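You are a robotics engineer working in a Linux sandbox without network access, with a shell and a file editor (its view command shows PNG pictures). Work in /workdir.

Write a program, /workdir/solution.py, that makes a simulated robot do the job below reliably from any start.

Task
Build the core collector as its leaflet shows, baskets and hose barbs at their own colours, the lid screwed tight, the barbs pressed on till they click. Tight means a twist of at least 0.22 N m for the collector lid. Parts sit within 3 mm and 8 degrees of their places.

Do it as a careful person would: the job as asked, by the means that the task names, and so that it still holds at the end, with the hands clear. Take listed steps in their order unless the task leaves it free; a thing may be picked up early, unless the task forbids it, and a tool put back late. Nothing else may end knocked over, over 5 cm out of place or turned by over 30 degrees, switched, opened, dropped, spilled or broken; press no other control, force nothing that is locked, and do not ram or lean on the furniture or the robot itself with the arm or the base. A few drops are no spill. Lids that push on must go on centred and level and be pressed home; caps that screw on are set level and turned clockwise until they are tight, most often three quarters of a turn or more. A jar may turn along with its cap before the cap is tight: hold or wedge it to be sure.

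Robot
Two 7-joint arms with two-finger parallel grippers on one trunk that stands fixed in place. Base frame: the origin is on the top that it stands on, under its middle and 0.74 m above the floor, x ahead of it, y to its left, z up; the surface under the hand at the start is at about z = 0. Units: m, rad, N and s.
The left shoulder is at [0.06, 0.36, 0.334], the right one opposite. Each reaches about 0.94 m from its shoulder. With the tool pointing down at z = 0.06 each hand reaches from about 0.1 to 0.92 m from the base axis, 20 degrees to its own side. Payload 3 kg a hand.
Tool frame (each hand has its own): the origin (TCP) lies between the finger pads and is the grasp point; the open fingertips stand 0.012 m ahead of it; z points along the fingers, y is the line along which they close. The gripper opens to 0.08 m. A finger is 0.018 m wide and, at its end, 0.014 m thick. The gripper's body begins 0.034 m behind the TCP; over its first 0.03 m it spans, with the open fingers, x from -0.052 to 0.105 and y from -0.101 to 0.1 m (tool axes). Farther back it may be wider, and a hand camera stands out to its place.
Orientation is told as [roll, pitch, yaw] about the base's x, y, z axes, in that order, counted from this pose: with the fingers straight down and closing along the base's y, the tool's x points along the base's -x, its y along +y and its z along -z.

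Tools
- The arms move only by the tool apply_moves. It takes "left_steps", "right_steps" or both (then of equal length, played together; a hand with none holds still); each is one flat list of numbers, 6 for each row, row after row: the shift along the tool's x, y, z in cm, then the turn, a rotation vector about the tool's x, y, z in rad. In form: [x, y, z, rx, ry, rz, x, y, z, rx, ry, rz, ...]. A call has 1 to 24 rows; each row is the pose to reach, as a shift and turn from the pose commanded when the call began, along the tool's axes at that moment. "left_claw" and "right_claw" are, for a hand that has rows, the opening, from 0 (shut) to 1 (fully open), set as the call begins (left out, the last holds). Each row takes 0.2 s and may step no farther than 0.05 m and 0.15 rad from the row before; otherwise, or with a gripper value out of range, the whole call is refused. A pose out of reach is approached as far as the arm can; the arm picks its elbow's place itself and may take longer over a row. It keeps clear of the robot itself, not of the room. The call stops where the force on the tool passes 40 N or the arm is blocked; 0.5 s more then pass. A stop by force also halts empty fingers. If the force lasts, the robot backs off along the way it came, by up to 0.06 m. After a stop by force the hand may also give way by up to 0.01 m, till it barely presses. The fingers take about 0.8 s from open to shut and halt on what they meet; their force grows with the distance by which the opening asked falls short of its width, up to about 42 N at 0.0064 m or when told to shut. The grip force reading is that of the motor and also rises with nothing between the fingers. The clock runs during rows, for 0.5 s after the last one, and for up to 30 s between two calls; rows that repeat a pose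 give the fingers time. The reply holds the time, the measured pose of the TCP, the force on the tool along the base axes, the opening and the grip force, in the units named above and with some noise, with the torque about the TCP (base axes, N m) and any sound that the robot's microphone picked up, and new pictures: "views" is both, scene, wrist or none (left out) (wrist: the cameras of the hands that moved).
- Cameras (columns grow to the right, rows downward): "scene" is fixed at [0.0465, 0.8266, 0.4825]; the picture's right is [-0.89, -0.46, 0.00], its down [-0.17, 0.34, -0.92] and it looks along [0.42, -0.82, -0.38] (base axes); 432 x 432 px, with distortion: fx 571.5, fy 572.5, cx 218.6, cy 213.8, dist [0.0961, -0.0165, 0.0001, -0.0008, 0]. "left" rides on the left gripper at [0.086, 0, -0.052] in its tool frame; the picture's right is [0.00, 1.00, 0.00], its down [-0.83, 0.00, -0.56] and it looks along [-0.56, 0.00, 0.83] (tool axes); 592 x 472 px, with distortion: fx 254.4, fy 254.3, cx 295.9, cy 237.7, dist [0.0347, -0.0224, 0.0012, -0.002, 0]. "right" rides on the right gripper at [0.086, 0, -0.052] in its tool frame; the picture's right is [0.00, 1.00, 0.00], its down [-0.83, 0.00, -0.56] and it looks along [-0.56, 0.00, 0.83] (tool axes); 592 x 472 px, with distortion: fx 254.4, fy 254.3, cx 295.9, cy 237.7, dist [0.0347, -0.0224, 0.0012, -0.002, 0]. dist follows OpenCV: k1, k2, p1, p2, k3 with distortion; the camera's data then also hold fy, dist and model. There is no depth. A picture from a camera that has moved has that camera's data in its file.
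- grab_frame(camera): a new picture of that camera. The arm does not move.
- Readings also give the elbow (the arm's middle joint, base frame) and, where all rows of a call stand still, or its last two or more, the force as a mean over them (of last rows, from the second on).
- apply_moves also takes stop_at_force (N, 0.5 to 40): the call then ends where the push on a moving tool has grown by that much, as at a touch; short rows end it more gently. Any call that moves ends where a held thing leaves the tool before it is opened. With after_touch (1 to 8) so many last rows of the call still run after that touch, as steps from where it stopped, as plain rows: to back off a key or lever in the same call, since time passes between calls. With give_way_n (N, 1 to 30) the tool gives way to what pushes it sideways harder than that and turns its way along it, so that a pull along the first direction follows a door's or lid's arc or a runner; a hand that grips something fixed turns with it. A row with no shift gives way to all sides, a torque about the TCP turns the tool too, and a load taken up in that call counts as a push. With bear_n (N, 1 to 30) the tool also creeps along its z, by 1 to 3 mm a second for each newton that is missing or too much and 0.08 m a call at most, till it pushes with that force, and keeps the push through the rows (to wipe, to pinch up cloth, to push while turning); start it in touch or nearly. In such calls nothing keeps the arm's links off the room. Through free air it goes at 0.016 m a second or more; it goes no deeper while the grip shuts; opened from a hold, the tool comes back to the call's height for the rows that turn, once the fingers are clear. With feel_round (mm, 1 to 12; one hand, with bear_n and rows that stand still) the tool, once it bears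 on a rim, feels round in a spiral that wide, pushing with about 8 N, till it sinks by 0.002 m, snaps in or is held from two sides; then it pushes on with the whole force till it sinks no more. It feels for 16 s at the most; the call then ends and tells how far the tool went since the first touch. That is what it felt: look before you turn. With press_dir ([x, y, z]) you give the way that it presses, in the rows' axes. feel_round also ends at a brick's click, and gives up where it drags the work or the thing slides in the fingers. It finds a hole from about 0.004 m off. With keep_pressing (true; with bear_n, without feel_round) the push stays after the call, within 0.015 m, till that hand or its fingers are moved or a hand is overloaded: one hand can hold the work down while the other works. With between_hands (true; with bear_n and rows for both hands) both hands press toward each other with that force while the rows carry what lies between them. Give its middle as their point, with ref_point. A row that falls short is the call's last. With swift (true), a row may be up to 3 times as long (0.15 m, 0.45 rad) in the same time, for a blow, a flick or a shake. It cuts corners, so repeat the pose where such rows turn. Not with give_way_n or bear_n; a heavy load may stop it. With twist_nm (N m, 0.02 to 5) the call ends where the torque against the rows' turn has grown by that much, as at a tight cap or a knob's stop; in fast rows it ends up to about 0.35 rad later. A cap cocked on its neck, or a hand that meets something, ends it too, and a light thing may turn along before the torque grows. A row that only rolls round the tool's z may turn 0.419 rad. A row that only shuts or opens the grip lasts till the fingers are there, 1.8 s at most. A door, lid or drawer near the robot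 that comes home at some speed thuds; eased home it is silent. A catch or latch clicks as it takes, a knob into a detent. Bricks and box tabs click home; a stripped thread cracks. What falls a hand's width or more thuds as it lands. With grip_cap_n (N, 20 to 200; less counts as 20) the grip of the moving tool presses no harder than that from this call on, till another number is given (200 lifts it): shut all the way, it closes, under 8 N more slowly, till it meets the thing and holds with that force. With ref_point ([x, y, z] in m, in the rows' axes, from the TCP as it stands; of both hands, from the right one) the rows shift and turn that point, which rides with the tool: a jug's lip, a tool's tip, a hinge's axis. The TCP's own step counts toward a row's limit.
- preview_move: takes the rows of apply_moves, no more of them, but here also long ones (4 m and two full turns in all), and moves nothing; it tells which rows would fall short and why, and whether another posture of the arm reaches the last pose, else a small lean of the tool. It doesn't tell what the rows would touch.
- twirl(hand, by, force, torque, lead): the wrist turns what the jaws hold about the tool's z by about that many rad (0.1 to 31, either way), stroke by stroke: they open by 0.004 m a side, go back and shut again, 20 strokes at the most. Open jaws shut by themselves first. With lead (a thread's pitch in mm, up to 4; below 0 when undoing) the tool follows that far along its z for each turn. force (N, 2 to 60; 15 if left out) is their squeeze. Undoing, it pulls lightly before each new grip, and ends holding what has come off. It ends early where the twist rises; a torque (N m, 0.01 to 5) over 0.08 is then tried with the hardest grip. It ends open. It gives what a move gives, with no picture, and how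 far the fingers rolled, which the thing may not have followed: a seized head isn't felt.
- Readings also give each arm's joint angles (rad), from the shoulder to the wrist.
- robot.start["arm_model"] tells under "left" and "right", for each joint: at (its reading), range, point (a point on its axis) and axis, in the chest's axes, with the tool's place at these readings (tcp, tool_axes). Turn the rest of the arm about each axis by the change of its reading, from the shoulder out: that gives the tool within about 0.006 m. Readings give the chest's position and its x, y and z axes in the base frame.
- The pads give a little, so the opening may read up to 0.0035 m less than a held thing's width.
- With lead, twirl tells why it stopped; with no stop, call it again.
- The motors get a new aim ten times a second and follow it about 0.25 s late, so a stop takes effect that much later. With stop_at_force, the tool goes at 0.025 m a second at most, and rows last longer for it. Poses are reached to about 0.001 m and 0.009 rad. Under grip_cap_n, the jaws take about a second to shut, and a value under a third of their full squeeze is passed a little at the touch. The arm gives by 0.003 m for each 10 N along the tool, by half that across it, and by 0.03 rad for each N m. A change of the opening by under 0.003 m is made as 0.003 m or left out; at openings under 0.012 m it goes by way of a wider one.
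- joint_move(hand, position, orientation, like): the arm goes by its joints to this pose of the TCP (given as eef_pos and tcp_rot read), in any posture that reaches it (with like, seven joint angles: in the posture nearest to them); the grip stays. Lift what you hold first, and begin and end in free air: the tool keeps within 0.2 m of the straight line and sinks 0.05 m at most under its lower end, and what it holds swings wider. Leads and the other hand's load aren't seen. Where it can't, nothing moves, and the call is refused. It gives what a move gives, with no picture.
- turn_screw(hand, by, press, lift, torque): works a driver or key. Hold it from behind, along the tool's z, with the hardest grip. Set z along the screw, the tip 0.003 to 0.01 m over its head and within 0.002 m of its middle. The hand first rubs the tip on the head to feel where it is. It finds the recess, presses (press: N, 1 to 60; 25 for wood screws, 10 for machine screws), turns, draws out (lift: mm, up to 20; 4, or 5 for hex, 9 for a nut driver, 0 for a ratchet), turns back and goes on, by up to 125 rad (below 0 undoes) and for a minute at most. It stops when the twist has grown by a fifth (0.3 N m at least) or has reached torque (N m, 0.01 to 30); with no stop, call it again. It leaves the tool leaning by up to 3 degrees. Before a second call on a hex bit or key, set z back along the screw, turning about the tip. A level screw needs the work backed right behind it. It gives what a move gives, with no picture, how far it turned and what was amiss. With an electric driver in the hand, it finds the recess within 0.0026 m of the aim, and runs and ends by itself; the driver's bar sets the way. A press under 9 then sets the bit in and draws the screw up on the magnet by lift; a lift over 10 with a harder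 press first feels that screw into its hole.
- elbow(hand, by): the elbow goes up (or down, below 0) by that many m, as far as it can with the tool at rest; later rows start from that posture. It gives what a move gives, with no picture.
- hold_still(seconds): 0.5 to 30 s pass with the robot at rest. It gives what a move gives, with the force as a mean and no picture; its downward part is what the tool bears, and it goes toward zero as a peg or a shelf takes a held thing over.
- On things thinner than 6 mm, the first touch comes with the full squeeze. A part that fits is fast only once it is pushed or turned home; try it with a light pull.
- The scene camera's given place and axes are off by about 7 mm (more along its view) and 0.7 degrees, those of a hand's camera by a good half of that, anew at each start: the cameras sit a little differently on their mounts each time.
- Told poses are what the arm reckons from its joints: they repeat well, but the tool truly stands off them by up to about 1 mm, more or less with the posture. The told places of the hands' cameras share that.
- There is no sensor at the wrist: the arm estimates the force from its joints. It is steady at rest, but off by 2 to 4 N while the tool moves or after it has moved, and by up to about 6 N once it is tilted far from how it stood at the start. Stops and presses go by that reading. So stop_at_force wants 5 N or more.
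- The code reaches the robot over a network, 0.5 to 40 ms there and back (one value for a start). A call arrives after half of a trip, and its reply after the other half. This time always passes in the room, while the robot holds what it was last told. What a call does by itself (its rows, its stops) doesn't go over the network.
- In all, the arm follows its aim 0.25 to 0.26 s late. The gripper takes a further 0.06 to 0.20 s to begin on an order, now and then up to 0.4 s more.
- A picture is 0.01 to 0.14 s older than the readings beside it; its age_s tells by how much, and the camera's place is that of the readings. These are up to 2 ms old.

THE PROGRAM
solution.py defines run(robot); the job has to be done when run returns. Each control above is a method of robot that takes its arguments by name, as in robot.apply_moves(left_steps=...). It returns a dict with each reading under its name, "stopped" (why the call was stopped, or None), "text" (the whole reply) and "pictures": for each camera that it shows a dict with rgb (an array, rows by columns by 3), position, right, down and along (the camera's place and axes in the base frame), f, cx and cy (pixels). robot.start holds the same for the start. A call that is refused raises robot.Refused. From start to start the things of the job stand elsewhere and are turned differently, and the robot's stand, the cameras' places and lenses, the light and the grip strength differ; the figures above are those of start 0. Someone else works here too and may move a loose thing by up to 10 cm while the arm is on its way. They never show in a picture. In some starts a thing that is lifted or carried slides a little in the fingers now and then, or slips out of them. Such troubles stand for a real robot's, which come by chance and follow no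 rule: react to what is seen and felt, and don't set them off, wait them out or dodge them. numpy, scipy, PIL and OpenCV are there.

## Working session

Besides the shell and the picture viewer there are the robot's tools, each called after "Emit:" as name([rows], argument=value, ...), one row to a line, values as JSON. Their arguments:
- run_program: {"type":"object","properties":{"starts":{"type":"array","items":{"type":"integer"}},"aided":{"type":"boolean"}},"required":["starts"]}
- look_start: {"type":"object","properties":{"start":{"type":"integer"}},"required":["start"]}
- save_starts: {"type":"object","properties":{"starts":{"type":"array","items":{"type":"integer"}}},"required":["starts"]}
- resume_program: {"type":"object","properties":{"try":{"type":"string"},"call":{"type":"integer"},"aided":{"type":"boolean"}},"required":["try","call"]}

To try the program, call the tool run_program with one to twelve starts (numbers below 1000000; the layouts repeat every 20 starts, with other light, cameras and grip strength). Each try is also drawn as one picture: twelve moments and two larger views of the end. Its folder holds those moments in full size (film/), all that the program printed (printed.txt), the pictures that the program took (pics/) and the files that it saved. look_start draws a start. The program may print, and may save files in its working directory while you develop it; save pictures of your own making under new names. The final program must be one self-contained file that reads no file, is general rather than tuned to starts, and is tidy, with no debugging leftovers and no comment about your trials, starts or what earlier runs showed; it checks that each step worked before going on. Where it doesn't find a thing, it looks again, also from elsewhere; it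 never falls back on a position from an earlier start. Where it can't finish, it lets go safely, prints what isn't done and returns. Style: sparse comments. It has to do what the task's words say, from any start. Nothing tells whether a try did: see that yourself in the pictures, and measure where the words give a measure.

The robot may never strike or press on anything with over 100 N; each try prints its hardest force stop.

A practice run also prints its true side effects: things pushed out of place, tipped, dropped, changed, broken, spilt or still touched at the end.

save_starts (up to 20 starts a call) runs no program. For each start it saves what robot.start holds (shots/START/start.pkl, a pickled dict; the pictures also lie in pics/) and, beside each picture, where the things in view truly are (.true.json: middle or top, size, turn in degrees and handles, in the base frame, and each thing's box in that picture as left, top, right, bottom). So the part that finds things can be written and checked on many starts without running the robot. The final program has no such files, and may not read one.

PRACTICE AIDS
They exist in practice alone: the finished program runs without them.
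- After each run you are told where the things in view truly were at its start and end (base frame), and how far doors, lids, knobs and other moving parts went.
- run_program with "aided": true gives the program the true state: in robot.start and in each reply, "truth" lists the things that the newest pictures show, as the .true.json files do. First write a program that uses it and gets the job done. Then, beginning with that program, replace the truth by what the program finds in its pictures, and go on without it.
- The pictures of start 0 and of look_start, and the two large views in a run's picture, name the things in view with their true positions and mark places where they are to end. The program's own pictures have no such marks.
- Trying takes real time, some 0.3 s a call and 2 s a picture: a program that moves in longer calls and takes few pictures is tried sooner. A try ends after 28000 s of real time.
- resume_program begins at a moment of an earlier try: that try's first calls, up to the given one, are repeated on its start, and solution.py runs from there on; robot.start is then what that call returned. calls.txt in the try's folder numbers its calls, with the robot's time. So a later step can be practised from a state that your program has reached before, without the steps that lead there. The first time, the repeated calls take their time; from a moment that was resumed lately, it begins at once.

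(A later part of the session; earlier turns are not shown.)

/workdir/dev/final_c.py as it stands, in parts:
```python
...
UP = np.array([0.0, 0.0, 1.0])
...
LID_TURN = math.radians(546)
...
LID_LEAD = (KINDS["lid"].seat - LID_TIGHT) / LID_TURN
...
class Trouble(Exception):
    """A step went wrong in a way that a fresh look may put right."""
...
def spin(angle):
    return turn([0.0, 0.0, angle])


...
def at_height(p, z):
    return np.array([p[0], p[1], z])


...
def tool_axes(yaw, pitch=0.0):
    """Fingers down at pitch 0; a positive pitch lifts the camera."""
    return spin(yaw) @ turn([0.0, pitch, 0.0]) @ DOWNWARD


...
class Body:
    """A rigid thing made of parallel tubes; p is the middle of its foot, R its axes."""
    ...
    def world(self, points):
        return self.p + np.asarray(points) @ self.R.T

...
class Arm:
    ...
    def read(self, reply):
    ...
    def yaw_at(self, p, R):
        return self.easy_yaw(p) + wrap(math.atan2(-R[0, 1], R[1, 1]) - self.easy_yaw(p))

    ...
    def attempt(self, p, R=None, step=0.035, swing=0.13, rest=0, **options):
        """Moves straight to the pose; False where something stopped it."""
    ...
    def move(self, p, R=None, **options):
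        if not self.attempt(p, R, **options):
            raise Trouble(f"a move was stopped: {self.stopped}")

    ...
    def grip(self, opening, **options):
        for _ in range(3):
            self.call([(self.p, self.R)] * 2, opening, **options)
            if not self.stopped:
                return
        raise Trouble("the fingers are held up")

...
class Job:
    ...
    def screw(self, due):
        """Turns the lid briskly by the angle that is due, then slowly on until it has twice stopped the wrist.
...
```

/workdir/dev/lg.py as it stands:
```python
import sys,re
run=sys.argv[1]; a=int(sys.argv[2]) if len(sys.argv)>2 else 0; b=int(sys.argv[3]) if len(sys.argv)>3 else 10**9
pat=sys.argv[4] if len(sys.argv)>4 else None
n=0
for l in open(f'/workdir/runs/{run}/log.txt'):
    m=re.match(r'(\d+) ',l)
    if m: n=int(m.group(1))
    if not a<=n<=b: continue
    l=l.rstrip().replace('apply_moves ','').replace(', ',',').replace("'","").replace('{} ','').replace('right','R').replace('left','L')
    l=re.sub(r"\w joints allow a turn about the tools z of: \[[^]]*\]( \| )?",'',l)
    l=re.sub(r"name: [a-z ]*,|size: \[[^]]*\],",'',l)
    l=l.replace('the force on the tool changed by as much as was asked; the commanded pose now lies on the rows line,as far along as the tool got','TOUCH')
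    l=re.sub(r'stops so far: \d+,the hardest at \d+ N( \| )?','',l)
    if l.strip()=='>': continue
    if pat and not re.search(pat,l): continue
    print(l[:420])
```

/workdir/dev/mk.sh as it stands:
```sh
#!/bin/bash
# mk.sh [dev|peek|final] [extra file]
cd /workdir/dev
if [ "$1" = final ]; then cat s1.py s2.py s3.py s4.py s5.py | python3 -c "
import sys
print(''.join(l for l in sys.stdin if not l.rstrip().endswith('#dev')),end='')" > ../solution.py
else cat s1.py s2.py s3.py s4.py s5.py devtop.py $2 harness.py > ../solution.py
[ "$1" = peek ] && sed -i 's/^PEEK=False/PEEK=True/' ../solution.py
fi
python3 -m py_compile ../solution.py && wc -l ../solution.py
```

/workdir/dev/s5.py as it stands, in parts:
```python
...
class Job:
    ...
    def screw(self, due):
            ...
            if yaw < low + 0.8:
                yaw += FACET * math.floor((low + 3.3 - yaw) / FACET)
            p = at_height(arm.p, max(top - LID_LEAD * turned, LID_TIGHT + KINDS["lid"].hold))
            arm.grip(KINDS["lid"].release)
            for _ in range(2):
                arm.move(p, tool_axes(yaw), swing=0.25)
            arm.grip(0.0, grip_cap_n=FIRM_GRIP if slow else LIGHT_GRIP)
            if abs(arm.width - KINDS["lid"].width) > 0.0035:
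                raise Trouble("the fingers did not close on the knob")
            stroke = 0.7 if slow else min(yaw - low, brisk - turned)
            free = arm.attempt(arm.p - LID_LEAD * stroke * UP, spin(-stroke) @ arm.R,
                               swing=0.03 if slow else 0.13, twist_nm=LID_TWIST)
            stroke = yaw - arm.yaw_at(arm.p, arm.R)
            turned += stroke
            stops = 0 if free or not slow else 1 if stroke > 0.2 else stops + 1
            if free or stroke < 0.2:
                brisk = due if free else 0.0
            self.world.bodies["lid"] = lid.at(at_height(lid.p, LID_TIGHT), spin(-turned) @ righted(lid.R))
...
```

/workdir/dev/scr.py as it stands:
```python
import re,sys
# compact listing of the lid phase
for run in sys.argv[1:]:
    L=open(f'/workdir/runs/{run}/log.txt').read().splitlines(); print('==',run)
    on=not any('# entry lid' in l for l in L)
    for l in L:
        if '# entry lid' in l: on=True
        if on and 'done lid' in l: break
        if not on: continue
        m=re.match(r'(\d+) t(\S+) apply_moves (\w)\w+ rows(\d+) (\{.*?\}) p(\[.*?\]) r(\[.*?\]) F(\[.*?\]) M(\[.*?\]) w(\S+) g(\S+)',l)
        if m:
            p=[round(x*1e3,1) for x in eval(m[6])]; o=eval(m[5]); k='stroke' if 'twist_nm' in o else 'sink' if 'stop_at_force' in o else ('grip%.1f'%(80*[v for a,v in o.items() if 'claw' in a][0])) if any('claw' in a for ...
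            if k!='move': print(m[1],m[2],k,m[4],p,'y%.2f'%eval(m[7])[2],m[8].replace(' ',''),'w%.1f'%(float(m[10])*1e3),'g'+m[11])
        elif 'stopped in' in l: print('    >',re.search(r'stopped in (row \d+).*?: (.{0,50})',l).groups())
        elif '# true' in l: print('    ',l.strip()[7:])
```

```bash
cd /workdir/runs; ls 049_start26220 050_start26220; head -c 1500 049_start26220/calls.txt; echo; sed -n 325,345p 049_start26220/calls.txt | cut -c1-400; cat 050_start26220/printed.txt; cat 050_start26220/log.txt | head -20 | cut -c1-400
```

```text
049_start26220:
calls.txt
film
film.png
pics
printed.txt
solution.py

050_start26220:
calls.txt
film
film.png
log.txt
pics
printed.txt
shots.pkl
solution.py
1 1.3 s apply_moves
2 3.1 s apply_moves
3 3.8 s apply_moves
4 4.6 s apply_moves
5 7.4 s apply_moves
6 9.3 s apply_moves
7 12.0 s apply_moves
8 12.8 s apply_moves
9 16.1 s apply_moves
10 16.9 s apply_moves
11 19.8 s apply_moves
12 20.6 s apply_moves
13 23.5 s apply_moves
14 24.2 s apply_moves
15 25.4 s apply_moves
16 30.8 s apply_moves
17 33.6 s apply_moves
18 36.3 s apply_moves
19 39.6 s apply_moves
20 41.1 s apply_moves
21 44.4 s apply_moves
22 45.2 s apply_moves
23 48.1 s apply_moves
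24 48.9 s apply_moves
25 51.8 s apply_moves
26 52.5 s apply_moves
27 61.1 s apply_moves
28 62.6 s apply_moves
29 63.4 s apply_moves
30 64.1 s apply_moves
31 65.5 s apply_moves
32 66.2 s apply_moves
33 67.1 s apply_moves
34 70.1 s apply_moves
35 71.8 s apply_moves
36 73.1 s apply_moves
37 74.9 s apply_moves
38 76.2 s apply_moves
39 77.1 s apply_moves
40 78.6 s apply_moves
41 79.6 s apply_moves
42 80.3 s apply_moves
43 81.8 s apply_moves
44 82.9 s apply_moves
45 83.6 s apply_moves
46 84.9 s apply_moves
47 85.8 s apply_moves
48 86.5 s apply_moves
49 91.9 s apply_moves
50 94.6 s apply_moves
51 96.2 s apply_moves
52 97.7 s apply_moves
53 99.0 s apply_moves
54 99.8 s apply_moves
55 100.5 s apply_moves
56 103.1 s apply_moves
57 103.8 s apply_moves
58 104.6 s apply_moves
59 105.5 s apply_moves
60 106.5 s apply_moves
61 109.1 s apply_moves
62 109.8 s apply_moves
63 111.2 s apply_moves
64 111.9 s apply_moves
65 113.3 s apply_moves
66 116.2 s apply_moves
67 117.9 s apply_moves
68 119.3 s apply_moves
69 12
325 481.1 s apply_moves
326 481.8 s apply_moves
327 482.9 s apply_moves
328 483.8 s apply_moves
329 484.7 s apply_moves
330 485.5 s apply_moves
331 487.2 s apply_moves
332 488.0 s apply_moves
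333 489.3 s apply_moves
334 490.1 s apply_moves
335 490.8 s apply_moves
336 492.5 s apply_moves
337 497.3 s apply_moves
338 498.4 s apply_moves
339 501.5 s apply_moves
340 502.3 s apply_moves
341 504.0 s apply_moves
342 509.3 s apply_moves
343 510.1 s apply_moves
344 511.6 s apply_moves
345 514.8 s apply_moves
before [0.2703 0.0005 0.1021] [ 1.1 -1.9 -1.8] lid [0.27, 0.0, 0.078] 96.0 0 cup [0.27, 0.0, 0.038] -90.0
after [0.2704 0.0007 0.1328] [-0.9  1.   0.7] lid [0.27, 0.0, 0.073] -105.0 0 cup [0.27, 0.0, 0.038] -90.0
['106 True 0 [0.2,1.3,1.1]', '286 True 0 [-4.3,-0.8,4.5]', '466 True 0 [-3.7,2.0,-0.4]', '523 True 0 [-1.5,1.6,-0.5]', '560 False 1 [-0.5,0.7,-0.1]', '561 False 2 [-1.9,1.1,0.9]']
1 picture 0 right 
2 t489.2 apply_moves right rows2 {'right_claw': 0.55} p[0.2695, 0.001, 0.1021] r[-0.007, 0.005, 2.073] F[-1.8, 0.7, 0.2] M[-0.23, -0.39, 0.33] w0.0442 g0.1 q[0.2, 0.2, 0.8, 2.7, -0.3, 0.4, -0.8]
      > right joints allow a turn about the tool's z of: [2.967, -3.316]
3 t489.9 apply_moves right rows1 {} p[0.2703, 0.0004, 0.1016] r[0.007, 0.004, 2.072] F[-2.3, 0.2, 0.3] M[0.02, -0.28, 0.26] w0.0442 g0.0 q[0.2, 0.2, 0.8, 2.7, -0.3, 0.4, -0.8]
      > right joints allow a turn about the tool's z of: [2.967, -3.316]
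4 t490.6 apply_moves right rows1 {} p[0.2703, 0.0004, 0.1017] r[-0.002, -0.002, 2.071] F[-2.1, 0.8, -0.1] M[-0.11, -0.29, 0.07] w0.0442 g0.0 q[0.2, 0.2, 0.8, 2.7, -0.3, 0.4, -0.8]
      > right joints allow a turn about the tool's z of: [2.967, -3.316]
5 t492.4 apply_moves right rows2 {'grip_cap_n': 20, 'right_claw': 0.0} p[0.2703, 0.0004, 0.1017] r[-0.002, -0.002, 2.073] F[-1.9, 1.1, -0.1] M[-0.08, -0.33, 0.11] w0.0312 g18.4 q[0.2, 0.2, 0.8, 2.7, -0.3, 0.4, -0.8]
      > right joints allow a turn about the tool's z of: [2.967, -3.316]
6 t497.5 apply_moves right rows15 {'twist_nm': 0.3} p[0.2705, 0.0003, 0.1011] r[0.0, -0.002, 0.23] F[0.2, 1.3, 1.1] M[0.02, -0.09, 0.13] w0.0312 g18.1 q[0.5, 0.1, 0.5, 2.7, -0.2, 0.4, 0.9]
      > right joints allow a turn about the tool's z of: [1.222, -5.236]
   # stroke 106 True 0 [0.2,1.3,1.1] 0.031
7 picture 1 right peek
   # true lid [0.27,0.0,0.077] -9.0 0
   # true cup [0.27,0.0,0.038] -90.0 0
8 t498.7 apply_moves right rows2 {'right_claw': 0.55} p[0.2705, 0.0004, 0.1011] r[0.0, -0.002, 0.23] F[0.2, 1.3, 1.1] M[0.02, -0.06, 0.13] w0.0442 g0.1 q[0.5, 0.1, 0.5, 2.7, -0.2, 0.4, 0.9]
      > right joints allow a turn about the tool's z of: [1.222, -5.236]
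9 t501.8 apply_moves right rows13 {} p[0.2702, 0.0006, 0.1014] r[0.002, 0.005, -2.904] F[0.0, -0.1, 1.1] M[0.08, -0.04, 0.24] w0.0442 g0.0 q[0.0, 0.2, 0.9, 2.7, -0.5, 0.4, -2.0]
      > right joints allow a turn about the tool's z of: [4.363, -2.094]
10 t502.6 apply_moves right rows1 {} p[0.2702, 0.0005, 0.1013] r[-0.003, -0.001, -2.917] F[-0.2, 0.4, 0.9] M[0.0, 0.1, 0.12] w0.0442 g0.1 q[0.0, 0.2, 0.9, 2.7, -0.4, 0.4, -2.0]
```

```bash
cd /workdir/runs; ls -d */ | while read d; do [ -f $d/log.txt ] && grep -q "entry lid" $d/log.txt && echo $d; done | tr '\n' ' '; cat ../dev/rep.sh
```

```text
015_start3/ 016_start3/ 018_start0/ 018_start4/ 018_start7/ 019_start1/ 019_start12/ 019_start13/ 019_start14/ 019_start15/ 019_start16/ 019_start17/ 019_start19/ 019_start2/ 019_start4/ 019_start5/ 019_start9/ 024_start1/ 024_start12/ 024_start8/ 025_start10/ 025_start11/ 025_start18/ 025_start19/ 025_start3/ 025_start5/ 025_start6/ 028_start120/ 028_start121/ 028_start122/ 028_start123/ 028_start124/ 028_start125/ 028_start126/ 028_start127/ 028_start128/ 028_start129/ 028_start130/ 028_start131/ 030_start132/ 030_start133/ 030_start134/ 030_start135/ 030_start136/ 030_start137/ 030_start138/ 030_start139/ 030_start244/ 030_start247/ 030_start248/ 030_start251/ 033_start6105/ 033_start9168/ 039_start307/ 039_start310/ 039_start325/ 039_start330/ 039_start6105/ 039_start9168/ 045_start11227/ 045_start13000/ 045_start21167/ #!/bin/bash
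# rep.sh run : compact report
python3 /workdir/dev/lg.py $1 0 9999 '#|>' 2>/dev/null | grep -v -E "${2:- best | peek | follow | entry |TOUCH|# true|torque grew}" | sed 's/^ *# //; s/ basket//g' | cut -c1-${3:-150}
```

```bash
cd /workdir/dev; python3 scr.py 025_start5 045_start13000 | cut -c1-130; grep -n -A12 "entry lid" ../runs/025_start5/log.txt | cut -c1-330 | head -40
```

```text
== 025_start5
537 804.9 sink 4 [269.2, 50.9, 101.0] y-1.08 [-2.9,0.2,-7.8] w31.1 g42.1
    > ('row 4', 'the force on the tool changed by as much as was as')
538 805.5 sink 2 [268.9, 51.3, 101.6] y-1.08 [-2.2,2.0,-0.6] w31.1 g41.8
    > ('row 1', 'the force on the tool changed by as much as was as')
540 806.7 grip44.0 2 [269.3, 50.4, 101.6] y-1.08 [0.1,1.0,0.5] w44.1 g0.0
543 809.4 grip32.5 2 [269.0, 51.5, 101.5] y-1.08 [1.2,-0.4,1.0] w32.0 g0.6
544 817.1 stroke 18 [268.5, 51.7, 100.7] y2.92 [0.6,-0.8,1.1] w32.6 g2.3
     lid [0.268,0.052,0.077] -29.0 0
     cup [0.268,0.052,0.038] -89.0 0
546 818.2 grip44.0 2 [268.5, 51.8, 100.6] y2.92 [0.6,-0.4,1.4] w43.6 g0.2
549 823.3 grip32.5 2 [269.1, 51.5, 100.8] y-0.22 [-1.5,1.1,1.3] w32.9 g1.6
550 828.6 stroke 24 [267.8, 51.8, 98.9] y3.04 [-1.9,1.5,-3.3] w32.2 g39.3
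551 829.3 stroke 1 [269.5, 51.3, 98.8] y2.92 [-3.3,-3.0,-1.3] w32.0 g39.2
     lid [0.27,0.051,0.075] 152.0 0
     cup [0.27,0.051,0.038] -88.0 0
553 831.7 grip44.0 2 [269.2, 51.2, 98.4] y2.92 [0.7,0.7,0.5] w43.9 g0.1
556 836.8 grip32.5 2 [268.9, 51.2, 98.9] y-0.22 [-0.9,0.1,2.7] w32.2 g1.6
557 842.1 stroke 24 [268.8, 51.4, 97.2] y3.04 [1.2,-0.4,1.7] w32.6 g2.7
558 842.8 stroke 1 [268.8, 51.4, 97.1] y2.93 [0.0,-0.6,2.0] w32.6 g2.0
     lid [0.269,0.051,0.074] -29.0 0
     cup [0.269,0.051,0.038] -87.0 0
560 843.9 grip44.0 2 [268.8, 51.4, 97.1] y2.93 [-0.3,-1.0,2.2] w44.5 g0.1
563 849.0 grip32.5 2 [269.0, 51.7, 97.0] y-0.22 [-1.5,-3.1,1.2] w32.9 g1.5
564 850.5 stroke 5 [269.4, 51.3, 96.8] y-0.80 [0.3,-2.3,1.5] w32.4 g41.3
     lid [0.269,0.051,0.073] -59.0 0
     cup [0.269,0.051,0.038] -87.0 0
566 852.0 grip44.0 2 [269.3, 51.3, 96.7] y-0.80 [1.0,-1.1,1.2] w44.5 g0.1
569 855.0 grip0.0 2 [268.5, 51.8, 97.2] y-0.79 [1.6,-1.7,1.0] w32.6 g24.5
570 860.2 stroke 24 [268.9, 52.1, 96.8] y-1.49 [5.3,-0.7,1.1] w32.2 g24.2
     lid [0.269,0.051,0.073] -101.0 0
     cup [0.269,0.051,0.038] -88.0 0
572 861.8 grip44.0 2 [268.9, 52.1, 96.8] y-1.49 [0.2,-0.5,1.3] w44.3 g0.0
575 864.7 grip0.0 2 [269.0, 51.0, 96.4] y-1.49 [3.7,1.1,3.2] w32.2 g24.5
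576 867.0 stroke 24 [268.9, 51.0, 96.3] y-1.71 [-0.7,0.9,3.1] w32.2 g24.7
    > ('row 9', 'the torque grew by the amount asked; the commanded')
     lid [0.269,0.051,0.073] -114.0 0
     cup [0.269,0.051,0.038] -88.0 0
578 868.1 grip44.0 2 [268.9, 51.0, 96.2] y-1.70 [-1.4,0.3,1.3] w44.3 g0.2
581 870.9 grip0.0 2 [269.2, 51.5, 97.1] y-1.71 [-0.4,2.0,2.4] w32.2 g24.3
582 871.7 stroke 24 [269.2, 51.4, 97.1] y-1.72 [0.0,0.6,0.6] w32.2 g24.5
    > ('row 2', 'the torque grew by the amount asked; the commanded')
     lid [0.269,0.051,0.073] -115.0 0
     cup [0.269,0.051,0.038] -88.0 0
584 872.8 grip44.0 2 [269.2, 51.4, 97.1] y-1.71 [-0.3,1.0,0.5] w44.3 g0.0
== 045_start13000
375 560.4 sink 5 [270.6, -0.2, 101.2] y2.07 [-3.4,-1.4,2.7] w31.4 g19.6
376 561.5 grip44.0 2 [270.4, -0.3, 100.1] y2.07 [0.1,-1.5,0.5] w44.2 g0.0
379 564.4 grip0.0 2 [270.6, -0.3, 100.6] y2.07 [0.9,-0.3,1.5] w31.2 g18.2
380 568.8 stroke 15 [269.9, -0.1, 99.8] y0.23 [-2.0,-1.4,-0.4] w31.2 g18.6
381 569.9 grip44.0 2 [269.9, -0.1, 99.7] y0.23 [-2.0,-1.5,-0.4] w44.2 g0.2
384 575.4 grip0.0 2 [270.8, 0.2, 100.8] y-2.92 [0.0,-1.3,-1.1] w31.2 g18.6
385 580.8 stroke 24 [270.1, -0.3, 99.2] y0.35 [-3.7,-2.6,0.7] w31.2 g18.5
386 581.5 stroke 1 [270.1, -0.2, 99.2] y0.22 [-3.3,-4.2,1.3] w31.2 g18.3
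387 582.6 grip44.0 2 [270.9, 0.4, 99.1] y0.22 [-1.7,-3.2,0.5] w44.2 g0.0
390 588.2 grip0.0 2 [270.5, 0.0, 98.4] y-2.92 [-0.7,1.8,1.4] w31.2 g18.5
391 593.6 stroke 24 [270.6, -0.0, 97.0] y0.35 [1.1,-1.2,-0.5] w31.2 g18.0
392 594.3 stroke 1 [270.6, -0.0, 96.9] y0.23 [-2.7,-1.6,0.7] w31.2 g18.1
393 595.4 grip44.0 2 [270.8, -0.9, 96.7] y0.23 [-1.9,0.3,-0.7] w44.2 g0.0
396 601.0 grip0.0 2 [270.5, -0.1, 96.6] y-2.92 [-0.8,-3.3,0.1] w31.4 g17.7
397 603.5 stroke 8 [270.5, -0.1, 96.2] y2.36 [-1.6,-1.8,1.0] w31.4 g18.2
398 604.6 grip44.0 2 [270.5, -0.1, 96.1] y2.36 [-1.5,-1.7,1.1] w44.3 g0.1
401 608.0 grip0.0 2 [270.4, 0.1, 96.1] y2.36 [-0.3,-2.2,1.2] w31.2 g22.0
402 612.0 stroke 24 [270.4, 0.1, 95.9] y1.97 [0.7,-3.5,-0.8] w31.2 g22.2
    > ('row 15', 'the torque grew by the amount asked; the commanded')
403 613.1 grip44.0 2 [270.4, 0.1, 95.9] y1.97 [0.5,-3.3,-0.5] w44.2 g0.1
406 616.6 grip0.0 2 [270.5, 0.1, 96.7] y1.97 [-0.2,-1.5,-0.3] w31.2 g21.9
407 617.5 stroke 24 [270.4, 0.2, 96.6] y1.95 [-0.8,-1.2,0.2] w31.2 g22.2
    > ('row 2', 'the torque grew by the amount asked; the commanded')
408 618.6 grip44.0 2 [270.4, 0.1, 96.6] y1.96 [-0.3,-2.0,-1.7] w44.2 g0.0
1368:   # entry lid(270.9,49.7,55.5 t0 y-174 |e -0.2,-0.4,-0.5 T0 Y-174) aim [270.3,49.6,51.0]
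1369-536 picture 114 left peek
1370-   # peek lid(270.9,49.7,55.5 t0 y-174 |e -0.2,-0.4,-0.5 T0 Y-174)
1371-537 t804.9 apply_moves left rows4 {'stop_at_force': 7} p[0.2692, 0.0509, 0.101] r[0.002, 0.0, -1.08] F[-2.9, 0.2, -7.8] M[0.28, -0.74, -0.17] w0.0311 g42.1 q[-0.8, -0.1, 1.9, 2.8, 0.3, 0.3, -0.3]
1372-      > left joints allow a turn about the tool's z of: [3.491, -2.967] | stopped in row 4 (left hand): the force on the tool changed by as much as was asked; the commanded pose now lies on the row's line, as far along as the tool got
1373-538 t805.5 apply_moves left rows2 {'stop_at_force': 7} p[0.2689, 0.0513, 0.1016] r[0.004, 0.002, -1.078] F[-2.2, 2.0, -0.6] M[0.06, -0.01, -0.24] w0.0311 g41.8 q[-0.8, -0.1, 1.8, 2.8, 0.2, 0.3, -0.3]
1374-      > left joints allow a turn about the tool's z of: [3.491, -2.967] | stopped in row 1 (left hand): the force on the tool changed by as much as was asked; the commanded pose now lies on the row's line, as far along as the tool got
1375-   # sunk lid(269.0,51.5,51.2 t0 y-174 |e -0.0,0.4,0.2 T0 Y-174) [-2.2,2.0,-0.6]
1376-539 picture 115 left peek
1377-   # peek lid(269.0,51.5,51.2 t0 y-174 |e -0.0,0.4,0.2 T0 Y-174)
1378-540 t806.7 apply_moves left rows2 {'left_claw': 0.55} p[0.2693, 0.0504, 0.1016] r[0.004, 0.002, -1.078] F[0.1, 1.0, 0.5] M[-0.01, -0.1, -0.23] w0.0441 g0.0 q[-0.8, -0.1, 1.9, 2.8, 0.3, 0.3, -0.3]
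1379-      > left joints allow a turn about the tool's z of: [3.491, -2.967]
1380-541 t807.4 apply_moves left rows1 {} p[0.269, 0.0515, 0.1015] r[-0.003, -0.003, -1.079] F[1.1, -0.4, 0.9] M[0.1, -0.04, -0.31] w0.0441 g0.1 q[-0.8, -0.1, 1.8, 2.8, 0.3, 0.3, -0.3]
```

```bash
cd /workdir/dev; cat > x7.py <<'EOF'

def run(robot):
    job = Job(robot); arm = job.arm = min(job.arms, key=lambda a: a.p[2])
    job.world.bodies['lid'] = Body('lid', at_height(arm.p, 0.051), spin(math.pi))
    def st(t):
        robot.grab_frame(camera=arm.side); T = robot.T
        print(t, arm.p, arm.force, 'lid', T['collector lid']['centre'], T['collector lid']['yaw'], T['collector lid']['tilt'], 'cup', T['collector cup']['centre'], T['collector cup']['yaw'])
    st('before')
    print(robot.T['collector lid'])
    for k in range(6):
        arm.attempt(arm.p - 0.0006 * UP)
        st('press')
        if arm.force[2] > 7: break
    job.screw(LID_TURN - 0.4)
    st('after')
    print([l.split('stroke ')[1].split(' 0.03')[0] for l in robot.lines if '# stroke' in l])
EOF
./mk.sh peek x7.py
```

```text
1636 ../solution.py
```

Emit:
resume_program(try="049_start26220", call=332, aided=true)

```text
start 26220: the program ran to its end; ended at 557 s after 54 calls; force stops 0; side effects: none; picture: runs/051_start26220/film.png
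truly, at the start (base frame, m): sieve disc middle [0.255, 0.175, 0.019], turned 149.0 degrees; basket carousel middle [0.42, 0.304, 0.018], turned -71.0 degrees; red core basket middle [0.39, -0.02, 0.031], turned -90.0 degrees; orange core basket middle [0.43, 0.125, 0.031], turned -114.0 degrees; yellow core basket middle [0.347, -0.115, 0.031], turned -74.0 degrees; green core basket middle [0.39, 0.06, 0.031], turned -90.0 degrees; blue core basket middle [0.39, -0.06, 0.031], turned -90.0 degrees; purple core basket middle [0.39, 0.02, 0.031], turned -90.0 degrees; seal ring middle [0.265, -0.205, 0.012], turned -90.0 degrees; collector lid middle [0.434, -0.242, 0.035], turned -94.0 degrees; vacuum hose barb middle [0.455, 0.057, 0.017], turned 159.0 degrees; probe hose barb middle [0.466, -0.05, 0.017], turned -19.0 degrees; yellow sorting bin middle [0.6, 0.395, 0.028], turned -90.0 degrees; core collector leaflet middle [0.62, 0.0, 0.133], turned -90.0 degrees; grey sorting bin middle [0.6, -0.395, 0.028], turned -90.0 degrees; blue sorting bin middle [0.6, 0.55, 0.028], turned -90.0 degrees
truly, at the end (base frame, m): sieve disc middle [0.269, 0.0, 0.031], turned 149.0 degrees; basket carousel middle [0.269, 0.0, 0.054], turned -91.0 degrees; red core basket middle [0.269, -0.036, 0.047], turned -91.0 degrees; orange core basket middle [0.301, -0.019, 0.047], turned -117.0 degrees; yellow core basket middle [0.302, 0.017, 0.047], turned -75.0 degrees; blue core basket middle [0.239, 0.018, 0.047], turned -90.0 degrees; purple core basket middle [0.238, -0.017, 0.047], turned -135.0 degrees; seal ring middle [0.27, -0.001, 0.042], turned -91.0 degrees; collector lid middle [0.27, 0.0, 0.073], turned -107.0 degrees; vacuum hose barb middle [0.454, 0.055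, 0.016], turned -113.0 degrees; probe hose barb middle [0.465, -0.052, 0.016], turned -108.0 degrees; collector cup middle [0.27, 0.0, 0.038], turned -91.0 degrees; core collector board middle [0.345, 0.0, 0.009], turned -90.0 degrees; core collector leaflet middle [0.62, 0.0, 0.133], turned -90.0 degrees; blue sorting bin middle [0.6, 0.55, 0.028], turned -90.0 degrees
before [0.2703 0.0005 0.1021] [ 1.1 -1.9 -1.8] lid [0.27, 0.0, 0.078] 96.0 0 cup [0.27, 0.0, 0.038] -90.0
{'name': 'collector lid', 'centre': [0.27, 0.0, 0.078], 'size': [0.129, 0.129, 0.054], 'yaw': 96.0, 'tilt': 0, 'foot_top_z': [0.05, 0.106]}
press [0.2703 0.0005 0.102 ] [ 1.1 -1.7 -1.9] lid [0.27, 0.0, 0.078] 96.0 0 cup [0.27, 0.0, 0.038] -90.0
press [0.2703 0.0003 0.1017] [ 1.3 -2.7  1.4] lid [0.269, 0.0, 0.078] 96.0 0 cup [0.27, 0.0, 0.038] -90.0
press [0.2703 0.0004 0.1017] [ 1.3 -2.8  1.6] lid [0.269, 0.0, 0.078] 96.0 0 cup [0.27, 0.0, 0.038] -90.0
press [0.2705 0.0004 0.1016] [ 1.1 -5.   5.9] lid [0.27, 0.0, 0.078] 96.0 0 cup [0.27, 0.0, 0.038] -90.0
press [0.2705 0.0004 0.1016] [ 0.6 -3.5  5.6] lid [0.27, 0.0, 0.078] 96.0 0 cup [0.27, 0.0, 0.038] -90.0
press [0.2706 0.0004 0.1016] [-1.1 -6.6 11.6] lid [0.27, 0.0, 0.078] 96.0 0 cup [0.27, 0.0, 0.038] -90.0
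after [ 0.2708 -0.0009  0.1319] [-0.6  0.2 -1.6] lid [0.27, 0.0, 0.073] -107.0 0 cup [0.27, 0.0, 0.038] -91.0
['106 True 0 [-0.2,1.8,0.1]', '286 True 0 [-10.9,2.1,0.9]', '466 True 0 [7.3,1.4,-0.3]', '524 True 0 [-2.4,-2.6,1.8]', '563 False 1 [0.4,0.4,-0.7]', '563 False 2 [-0.3,-0.4,-1.0]']
```

```bash
cd /workdir/dev; cat > x7.py <<'EOF'

def run(robot):
    job = Job(robot); arm = job.arm = min(job.arms, key=lambda a: a.p[2])
    job.world.bodies['lid'] = Body('lid', at_height(arm.p, 0.051), spin(math.pi))
    def st(t):
        robot.grab_frame(camera=arm.side); T = robot.T
        print(t, arm.p, arm.force, 'lid', T['collector lid']['centre'], T['collector lid']['yaw'], T['collector lid']['foot_top_z'], 'cup', T['collector cup']['yaw'])
    st('before')
    p, R = arm.p, arm.R
    for k in range(5):
        arm.attempt(p + 0.001 * (k + 1) * UP, R)
        st('lift')
        if arm.force[2] < -10: break
    for k in range(12):
        arm.attempt(arm.p - 0.0007 * UP, R)
        st('press')
        if arm.force[2] > 4: break
    job.screw(LID_TURN - 0.4)
    st('after')
    print([l.split('stroke ')[1].split(' 0.03')[0] for l in robot.lines if '# stroke' in l])
EOF
./mk.sh peek x7.py
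```

```text
1640 ../solution.py
```

Emit:
resume_program(try="049_start26220", call=332, aided=true)

```text
start 26220: the program ran to its end; ended at 567 s after 74 calls; force stops 0; side effects: none; picture: runs/052_start26220/film.png
truly, at the start (base frame, m): sieve disc middle [0.255, 0.175, 0.019], turned 149.0 degrees; basket carousel middle [0.42, 0.304, 0.018], turned -71.0 degrees; red core basket middle [0.39, -0.02, 0.031], turned -90.0 degrees; orange core basket middle [0.43, 0.125, 0.031], turned -114.0 degrees; yellow core basket middle [0.347, -0.115, 0.031], turned -74.0 degrees; green core basket middle [0.39, 0.06, 0.031], turned -90.0 degrees; blue core basket middle [0.39, -0.06, 0.031], turned -90.0 degrees; purple core basket middle [0.39, 0.02, 0.031], turned -90.0 degrees; seal ring middle [0.265, -0.205, 0.012], turned -90.0 degrees; collector lid middle [0.434, -0.242, 0.035], turned -94.0 degrees; vacuum hose barb middle [0.455, 0.057, 0.017], turned 159.0 degrees; probe hose barb middle [0.466, -0.05, 0.017], turned -19.0 degrees; yellow sorting bin middle [0.6, 0.395, 0.028], turned -90.0 degrees; core collector leaflet middle [0.62, 0.0, 0.133], turned -90.0 degrees; grey sorting bin middle [0.6, -0.395, 0.028], turned -90.0 degrees; blue sorting bin middle [0.6, 0.55, 0.028], turned -90.0 degrees
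truly, at the end (base frame, m): sieve disc middle [0.27, 0.001, 0.031], turned 150.0 degrees; basket carousel middle [0.27, 0.0, 0.054], turned -91.0 degrees; red core basket middle [0.27, -0.035, 0.047], turned -90.0 degrees; orange core basket middle [0.301, -0.018, 0.047], turned -116.0 degrees; yellow core basket middle [0.302, 0.018, 0.047], turned -74.0 degrees; green core basket middle [0.27, 0.035, 0.047], turned -90.0 degrees; blue core basket middle [0.239, 0.019, 0.047], turned -90.0 degrees; purple core basket middle [0.239, -0.017, 0.047], turned -135.0 degrees; seal ring middle [0.27, 0.0, 0.042], turned -90.0 degrees; collector lid middle [0.27, 0.0, 0.073], turned -90.0 degrees; vacuum hose barb middle [0.454, 0.055, 0.016], turned -113.0 degrees; probe hose barb middle [0.465, -0.052, 0.016], turned -108.0 degrees; collector cup middle [0.27, 0.0, 0.038], turned -90.0 degrees; core collector board middle [0.345, 0.0, 0.009], turned -90.0 degrees; core collector leaflet middle [0.62, 0.0, 0.133], turned -90.0 degrees; blue sorting bin middle [0.6, 0.55, 0.028], turned -90.0 degrees
before [0.2703 0.0005 0.1021] [ 1.1 -1.9 -1.8] lid [0.27, 0.0, 0.078] 96.0 [0.05, 0.106] cup -90.0
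lift [0.2703 0.0003 0.103 ] [ 1.2 -0.3 -2.1] lid [0.269, 0.0, 0.079] 96.0 [0.051, 0.106] cup -90.0
lift [0.2702 0.0004 0.1036] [ 0.5 -2.  -2.3] lid [0.27, 0.0, 0.079] 96.0 [0.052, 0.107] cup -90.0
lift [0.2697 0.0019 0.1052] [-0.5  0.9 -2.1] lid [0.269, 0.002, 0.081] 96.0 [0.054, 0.109] cup -90.0
lift [ 2.702e-01 -2.000e-04  1.065e-01] [-1.8  0.3 -0.9] lid [0.269, 0.0, 0.082] 96.0 [0.054, 0.11] cup -90.0
lift [0.27   0.0008 0.1072] [-2.3  0.2 -1.1] lid [0.269, 0.001, 0.083] 96.0 [0.055, 0.111] cup -90.0
press [0.2704 0.0008 0.1064] [-1.9  0.  -1. ] lid [0.269, 0.001, 0.082] 96.0 [0.055, 0.11] cup -90.0
press [0.2703 0.0004 0.1055] [-1.9  0.1 -1.2] lid [0.27, 0.0, 0.081] 96.0 [0.053, 0.11] cup -90.0
press [0.2702 0.0005 0.105 ] [-1.4 -0.1 -0.5] lid [0.269, 0.0, 0.081] 96.0 [0.053, 0.109] cup -90.0
press [0.2703 0.0009 0.1041] [-1.5 -1.  -0.2] lid [0.27, 0.001, 0.08] 96.0 [0.053, 0.108] cup -90.0
press [0.2703 0.0007 0.1035] [-1.1 -0.4 -0.9] lid [0.27, 0.0, 0.079] 96.0 [0.051, 0.108] cup -90.0
press [0.2703 0.0006 0.1031] [-0.4 -0.7 -0.5] lid [0.27, 0.0, 0.079] 96.0 [0.051, 0.107] cup -90.0
press [ 0.2708 -0.0003  0.1019] [ 2.3 -2.3 -0.4] lid [0.27, 0.0, 0.078] 96.0 [0.051, 0.105] cup -90.0
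press [ 2.708e-01 -2.000e-04  1.019e-01] [ 1.9 -6.1  2.1] lid [0.27, 0.0, 0.078] 96.0 [0.051, 0.105] cup -90.0
press [ 2.708e-01 -2.000e-04  1.019e-01] [ 2.9 -3.  -0.3] lid [0.27, 0.0, 0.078] 96.0 [0.051, 0.105] cup -90.0
press [ 2.708e-01 -2.000e-04  1.019e-01] [ 2.1 -3.8  3.1] lid [0.27, 0.0, 0.078] 96.0 [0.051, 0.105] cup -90.0
press [ 2.708e-01 -2.000e-04  1.019e-01] [ 1.7 -5.2  6.5] lid [0.27, 0.0, 0.078] 96.0 [0.051, 0.105] cup -90.0
after [0.2699 0.0013 0.1327] [-1.2 -0.1  0.2] lid [0.27, 0.0, 0.073] -90.0 [0.046, 0.1] cup -90.0
['106 True 0 [-1.2,0.5,1.6]', '286 True 0 [4.7,1.8,0.8]', '466 True 0 [-4.5,-2.2,2.6]', '524 True 0 [1.3,4.2,0.3]', '546 False 1 [-2.3,-0.3,0.9]', '547 False 2 [-1.5,1.9,-0.4]']
```

```bash
cd /workdir/dev; cat > x7.py <<'EOF'

def run(robot):
    job = Job(robot); arm = job.arm = min(job.arms, key=lambda a: a.p[2])
    job.world.bodies['lid'] = Body('lid', at_height(arm.p, 0.051), spin(math.pi))
    def st(t):
        robot.grab_frame(camera=arm.side); T = robot.T
        print(t, (arm.p*1e3).round(1), arm.force, robot.last[arm.side+'_moment'], robot.last[arm.side+'_tcp_rot'], 'lid', T['collector lid']['centre'], T['collector lid']['yaw'], T['collector lid']['foot_top_z'])
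    st('before')
    p, yaw = arm.p, arm.yaw_at(arm.p, arm.R)
    arm.grip(0.044); st('open')
    for _ in range(2): arm.move(p, tool_axes(yaw))
    st('level')
    arm.grip(0.0, grip_cap_n=20); st('grip')
    for k in range(8):
        arm.attempt(p - LID_LEAD * 0.06 * (k + 1) * UP, tool_axes(yaw - 0.06 * (k + 1)), rest=1); st('turn')
    arm.grip(0.044); st('open')
EOF
./mk.sh peek x7.py
```

```text
1636 ../solution.py
```

Emit:
resume_program(try="049_start26220", call=332, aided=true)

```text
start 26220: the program ran to its end; ended at 502 s after 26 calls; force stops 0; side effects: none; picture: runs/053_start26220/film.png
truly, at the start (base frame, m): sieve disc middle [0.255, 0.175, 0.019], turned 149.0 degrees; basket carousel middle [0.42, 0.304, 0.018], turned -71.0 degrees; red core basket middle [0.39, -0.02, 0.031], turned -90.0 degrees; orange core basket middle [0.43, 0.125, 0.031], turned -114.0 degrees; yellow core basket middle [0.347, -0.115, 0.031], turned -74.0 degrees; green core basket middle [0.39, 0.06, 0.031], turned -90.0 degrees; blue core basket middle [0.39, -0.06, 0.031], turned -90.0 degrees; purple core basket middle [0.39, 0.02, 0.031], turned -90.0 degrees; seal ring middle [0.265, -0.205, 0.012], turned -90.0 degrees; collector lid middle [0.434, -0.242, 0.035], turned -94.0 degrees; vacuum hose barb middle [0.455, 0.057, 0.017], turned 159.0 degrees; probe hose barb middle [0.466, -0.05, 0.017], turned -19.0 degrees; yellow sorting bin middle [0.6, 0.395, 0.028], turned -90.0 degrees; core collector leaflet middle [0.62, 0.0, 0.133], turned -90.0 degrees; grey sorting bin middle [0.6, -0.395, 0.028], turned -90.0 degrees; blue sorting bin middle [0.6, 0.55, 0.028], turned -90.0 degrees
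truly, at the end (base frame, m): basket carousel middle [0.27, 0.0, 0.054], turned -91.0 degrees; red core basket middle [0.27, -0.036, 0.047], turned -90.0 degrees; orange core basket middle [0.301, -0.018, 0.047], turned -116.0 degrees; yellow core basket middle [0.302, 0.018, 0.047], turned -74.0 degrees; blue core basket middle [0.239, 0.018, 0.047], turned -90.0 degrees; purple core basket middle [0.239, -0.017, 0.047], turned -135.0 degrees; seal ring middle [0.27, -0.001, 0.042], turned -90.0 degrees; collector lid middle [0.27, 0.0, 0.077], turned 69.0 degrees; vacuum hose barb middle [0.454, 0.055, 0.016], turned -113.0 degrees; probe hose barb middle [0.465, -0.052, 0.016], turned -108.0 degrees; collector cup middle [0.27, 0.0, 0.038], turned -90.0 degrees; core collector board middle [0.345, 0.0, 0.009], turned -90.0 degrees; core collector leaflet middle [0.62, 0.0, 0.133], turned -90.0 degrees; blue sorting bin middle [0.6, 0.55, 0.028], turned -90.0 degrees
before [270.3   0.5 102.1] [ 1.1 -1.9 -1.8] [-0.14, -0.36, 0.16] [0.0, 0.012, 2.073] lid [0.27, 0.0, 0.078] 96.0 [0.05, 0.106]
open [269.5   1.  102.1] [-1.8  0.7  0.1] [-0.23, -0.38, 0.36] [-0.007, 0.005, 2.073] lid [0.27, 0.0, 0.078] 96.0 [0.051, 0.105]
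level [270.5   0.5 101.9] [-2.   0.9 -0.3] [-0.11, -0.31, 0.11] [-0.002, -0.002, 2.072] lid [0.27, 0.0, 0.078] 96.0 [0.051, 0.105]
grip [270.4   0.5 101.8] [-2.2  0.8 -0.4] [-0.05, -0.3, 0.12] [-0.002, -0.002, 2.072] lid [0.27, 0.0, 0.078] 96.0 [0.051, 0.105]
turn [270.3   0.3 101.8] [-1.1  1.5 -0.3] [-0.04, -0.07, 0.29] [-0.002, -0.002, 2.016] lid [0.269, 0.0, 0.078] 93.0 [0.051, 0.105]
turn [270.6   0.7 102.2] [-1.7  0.3  0.6] [0.15, -0.21, 0.12] [-0.002, -0.002, 1.951] lid [0.27, 0.0, 0.078] 89.0 [0.051, 0.105]
turn [270.4   0.7 101.9] [-0.4 -1.1  0.8] [0.24, -0.14, 0.2] [0.001, 0.002, 1.895] lid [0.27, 0.0, 0.078] 86.0 [0.05, 0.105]
turn [270.2   0.7 102.7] [-0.9  0.8  0.6] [0.03, -0.25, 0.25] [0.002, 0.0, 1.831] lid [0.27, 0.0, 0.078] 82.0 [0.051, 0.106]
turn [270.4   0.5 101.8] [ 1.4 -0.9  1.7] [-0.05, -0.04, 0.1] [0.0, 0.0, 1.773] lid [0.27, 0.0, 0.078] 79.0 [0.051, 0.105]
turn [270.4   0.5 101.8] [ 3.2 -1.2  1. ] [-0.03, 0.05, 0.17] [0.0, 0.0, 1.717] lid [0.27, 0.0, 0.078] 76.0 [0.05, 0.105]
turn [270.3   0.5 101.8] [ 3.5  2.2 -0.3] [-0.17, -0.26, 0.15] [0.0, 0.0, 1.653] lid [0.27, 0.0, 0.077] 72.0 [0.05, 0.105]
turn [270.3   0.5 101.8] [5.1 1.5 0.6] [0.07, -0.06, 0.25] [0.0, 0.0, 1.592] lid [0.27, 0.0, 0.077] 69.0 [0.05, 0.104]
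open [270.3   0.5 101.7] [0.4 0.3 0.7] [0.08, -0.08, 0.22] [0.0, 0.0, 1.592] lid [0.27, 0.0, 0.077] 69.0 [0.05, 0.104]
```

```bash
cd /workdir/dev; mkdir -p bak6; cp s?.py bak6/; python3 - <<'EOF'
s=open('s5.py').read()
a='''                raise Trouble("the fingers did not close on the knob")
'''
b=a+'''            if not turned and due:
                # The thread only catches while the lid bears on it.
                arm.move(arm.p - 0.0015 * UP)
'''
assert s.count(a)==1
open('s5.py','w').write(s.replace(a,b))
EOF
cat > x7.py <<'EOF'

def run(robot):
    job = Job(robot); arm = job.arm = min(job.arms, key=lambda a: a.p[2])
    job.world.bodies['lid'] = Body('lid', at_height(arm.p, 0.051), spin(math.pi))
    def st(t):
        robot.grab_frame(camera=arm.side); T = robot.T
        print(t, arm.p, arm.force, 'lid', T['collector lid']['centre'], T['collector lid']['yaw'], T['collector lid']['foot_top_z'], 'cup', T['collector cup']['centre'], T['collector cup']['yaw'])
    st('before')
    job.screw(LID_TURN - 0.4)
    st('after')
    print([l.split('stroke ')[1].split(' 0.03')[0] for l in robot.lines if '# stroke' in l])
EOF
./mk.sh peek x7.py; awk 'NR>1{d=$2-p; if (d>4.4) print $1, d} {p=$2}' ../runs/049_start34395/calls.txt | tr '\n' ';'; sed -n 345,362p ../runs/049_start34395/calls.txt
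```

```text
1634 ../solution.py
16 5.3;27 8.8;49 5.3;72 5.5;82 4.7;141 4.4;227 4.8;330 5;343 5.3;359 4.7;364 5.3;370 5.3;381 5.1;412 5.4;426 5.3;434 5.1;437 5.1;473 4.6;345 504.6 s apply_moves
346 506.0 s apply_moves
347 507.7 s apply_moves
348 508.4 s apply_moves
349 509.5 s apply_moves
350 510.4 s apply_moves
351 511.3 s apply_moves
352 512.0 s apply_moves
353 513.8 s apply_moves
354 514.8 s apply_moves
355 515.9 s apply_moves
356 516.6 s apply_moves
357 517.3 s apply_moves
358 518.8 s apply_moves
359 523.5 s apply_moves
360 524.6 s apply_moves
361 527.7 s apply_moves
362 528.5 s apply_moves
```

Emit:
resume_program(try="049_start26220", call=332, aided=true)

```text
start 26220: the program ran to its end; ended at 552 s after 43 calls; force stops 0; side effects: none; picture: runs/054_start26220/film.png
truly, at the start (base frame, m): sieve disc middle [0.255, 0.175, 0.019], turned 149.0 degrees; basket carousel middle [0.42, 0.304, 0.018], turned -71.0 degrees; red core basket middle [0.39, -0.02, 0.031], turned -90.0 degrees; orange core basket middle [0.43, 0.125, 0.031], turned -114.0 degrees; yellow core basket middle [0.347, -0.115, 0.031], turned -74.0 degrees; green core basket middle [0.39, 0.06, 0.031], turned -90.0 degrees; blue core basket middle [0.39, -0.06, 0.031], turned -90.0 degrees; purple core basket middle [0.39, 0.02, 0.031], turned -90.0 degrees; seal ring middle [0.265, -0.205, 0.012], turned -90.0 degrees; collector lid middle [0.434, -0.242, 0.035], turned -94.0 degrees; vacuum hose barb middle [0.455, 0.057, 0.017], turned 159.0 degrees; probe hose barb middle [0.466, -0.05, 0.017], turned -19.0 degrees; yellow sorting bin middle [0.6, 0.395, 0.028], turned -90.0 degrees; core collector leaflet middle [0.62, 0.0, 0.133], turned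 -90.0 degrees; grey sorting bin middle [0.6, -0.395, 0.028], turned -90.0 degrees; blue sorting bin middle [0.6, 0.55, 0.028], turned -90.0 degrees
truly, at the end (base frame, m): sieve disc middle [0.27, 0.001, 0.031], turned 149.0 degrees; basket carousel middle [0.27, 0.0, 0.054], turned -91.0 degrees; red core basket middle [0.27, -0.036, 0.047], turned -90.0 degrees; orange core basket middle [0.301, -0.018, 0.047], turned -116.0 degrees; yellow core basket middle [0.302, 0.018, 0.047], turned -74.0 degrees; blue core basket middle [0.239, 0.018, 0.047], turned -90.0 degrees; purple core basket middle [0.239, -0.017, 0.047], turned -135.0 degrees; seal ring middle [0.27, 0.0, 0.042], turned -90.0 degrees; collector lid middle [0.27, 0.0, 0.073], turned -105.0 degrees; vacuum hose barb middle [0.454, 0.055, 0.016], turned -113.0 degrees; probe hose barb middle [0.465, -0.052, 0.016], turned -108.0 degrees; collector cup middle [0.27, 0.0, 0.038], turned -90.0 degrees; core collector board middle [0.345, 0.0, 0.009], turned -90.0 degrees; core collector leaflet middle [0.62, 0.0, 0.133], turned -90.0 degrees; blue sorting bin middle [0.6, 0.55, 0.028], turned -90.0 degrees
before [0.2703 0.0005 0.1021] [ 1.1 -1.9 -1.8] lid [0.27, 0.0, 0.078] 96.0 [0.05, 0.106] cup [0.27, 0.0, 0.038] -90.0
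after [0.271  0.0008 0.1322] [-1.1  0.8 -0.4] lid [0.27, 0.0, 0.073] -105.0 [0.046, 0.1] cup [0.27, 0.0, 0.038] -90.0
['106 True 0 [-0.7,-1.2,3.8]', '286 True 0 [-2.4,-0.8,3.2]', '466 True 0 [-4.3,-3.0,5.0]', '523 True 0 [0.7,3.1,0.8]', '562 False 1 [-1.8,1.3,0.5]', '562 False 2 [-1.1,1.7,-0.1]']
```

```bash
cd /workdir/dev; cp bak6/s5.py s5.py; cat > x7.py <<'EOF'

def run(robot):
    job = Job(robot); arm = job.arm = min(job.arms, key=lambda a: a.p[2])
    job.world.bodies['lid'] = Body('lid', at_height(arm.p, 0.051), spin(math.pi))
    def st(t):
        robot.grab_frame(camera=arm.side); T = robot.T
        print(t, arm.p, arm.force, 'lid', T['collector lid']['centre'], T['collector lid']['yaw'], T['collector lid']['foot_top_z'], 'cup', T['collector cup']['centre'], T['collector cup']['yaw'])
    st('before')
    arm.move(arm.p - 0.001 * UP)
    st('pressed')
    arm.move(arm.p, spin(0.5) @ arm.R)
    st('back')
    job.screw(LID_TURN - 0.4)
    st('after')
    print([l.split('stroke ')[1].split(' 0.03')[0] for l in robot.lines if '# stroke' in l])
EOF
./mk.sh peek x7.py
```

```text
1635 ../solution.py
```

Emit:
resume_program(try="049_start26220", call=332, aided=true)

```text
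start 26220: the program ran to its end; ended at 557 s after 46 calls; force stops 0; side effects: none; picture: runs/055_start26220/film.png
truly, at the start (base frame, m): sieve disc middle [0.255, 0.175, 0.019], turned 149.0 degrees; basket carousel middle [0.42, 0.304, 0.018], turned -71.0 degrees; red core basket middle [0.39, -0.02, 0.031], turned -90.0 degrees; orange core basket middle [0.43, 0.125, 0.031], turned -114.0 degrees; yellow core basket middle [0.347, -0.115, 0.031], turned -74.0 degrees; green core basket middle [0.39, 0.06, 0.031], turned -90.0 degrees; blue core basket middle [0.39, -0.06, 0.031], turned -90.0 degrees; purple core basket middle [0.39, 0.02, 0.031], turned -90.0 degrees; seal ring middle [0.265, -0.205, 0.012], turned -90.0 degrees; collector lid middle [0.434, -0.242, 0.035], turned -94.0 degrees; vacuum hose barb middle [0.455, 0.057, 0.017], turned 159.0 degrees; probe hose barb middle [0.466, -0.05, 0.017], turned -19.0 degrees; yellow sorting bin middle [0.6, 0.395, 0.028], turned -90.0 degrees; core collector leaflet middle [0.62, 0.0, 0.133], turned -90.0 degrees; grey sorting bin middle [0.6, -0.395, 0.028], turned -90.0 degrees; blue sorting bin middle [0.6, 0.55, 0.028], turned -90.0 degrees
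truly, at the end (base frame, m): basket carousel middle [0.27, 0.0, 0.054], turned -91.0 degrees; red core basket middle [0.27, -0.036, 0.047], turned -90.0 degrees; orange core basket middle [0.301, -0.018, 0.047], turned -116.0 degrees; yellow core basket middle [0.302, 0.018, 0.047], turned -74.0 degrees; green core basket middle [0.27, 0.035, 0.047], turned -90.0 degrees; blue core basket middle [0.239, 0.018, 0.047], turned -90.0 degrees; purple core basket middle [0.239, -0.017, 0.047], turned -135.0 degrees; seal ring middle [0.27, 0.0, 0.042], turned -90.0 degrees; collector lid middle [0.27, 0.0, 0.073], turned -77.0 degrees; vacuum hose barb middle [0.454, 0.055, 0.016], turned -113.0 degrees; probe hose barb middle [0.465, -0.052, 0.016], turned -108.0 degrees; collector cup middle [0.27, 0.0, 0.038], turned -90.0 degrees; core collector board middle [0.345, 0.0, 0.009], turned -90.0 degrees; core collector leaflet middle [0.62, 0.0, 0.133], turned -90.0 degrees; blue sorting bin middle [0.6, 0.55, 0.028], turned -90.0 degrees
before [0.2703 0.0005 0.1021] [ 1.1 -1.9 -1.8] lid [0.27, 0.0, 0.078] 96.0 [0.05, 0.106] cup [0.27, 0.0, 0.038] -90.0
pressed [0.2703 0.0003 0.1017] [ 1.1 -2.6  1.8] lid [0.269, 0.0, 0.078] 96.0 [0.05, 0.105] cup [0.27, 0.0, 0.038] -90.0
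back [0.2705 0.0006 0.1018] [ 1.5 -2.4  3.2] lid [0.27, 0.0, 0.078] 125.0 [0.05, 0.105] cup [0.27, 0.0, 0.038] -90.0
after [ 0.2709 -0.0008  0.1315] [-1.4  0.  -2.2] lid [0.27, 0.0, 0.073] -77.0 [0.046, 0.1] cup [0.27, 0.0, 0.038] -90.0
['135 True 0 [-1.5,0.6,0.5]', '315 True 0 [0.2,1.1,1.6]', '494 True 0 [4.6,4.1,-0.3]', '523 True 0 [-0.2,-0.4,0.3]', '562 False 1 [-0.3,0.2,-0.3]', '562 False 2 [-1.2,1.3,0.8]']
```

```bash
cd /workdir/dev; cat > x7.py <<'EOF'

def run(robot):
    job = Job(robot); arm = job.arm = min(job.arms, key=lambda a: a.p[2])
    job.world.bodies['lid'] = Body('lid', at_height(arm.p, 0.051), spin(math.pi))
    def st(t):
        robot.grab_frame(camera=arm.side); T = robot.T
        print(t, arm.p, arm.force, 'lid', T['collector lid']['centre'], T['collector lid']['yaw'], T['collector lid']['foot_top_z'], 'cup', T['collector cup']['centre'], T['collector cup']['yaw'])
    st('before')
    p = arm.p
    arm.move(p + 0.002 * UP)
    st('lifted')
    arm.grip(0.044)
    st('open')
    arm.move(p)
    job.screw(LID_TURN - 0.4)
    st('after')
    print([l.split('stroke ')[1].split(' 0.03')[0] for l in robot.lines if '# stroke' in l])
EOF
./mk.sh peek x7.py
```

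```text
1637 ../solution.py
```

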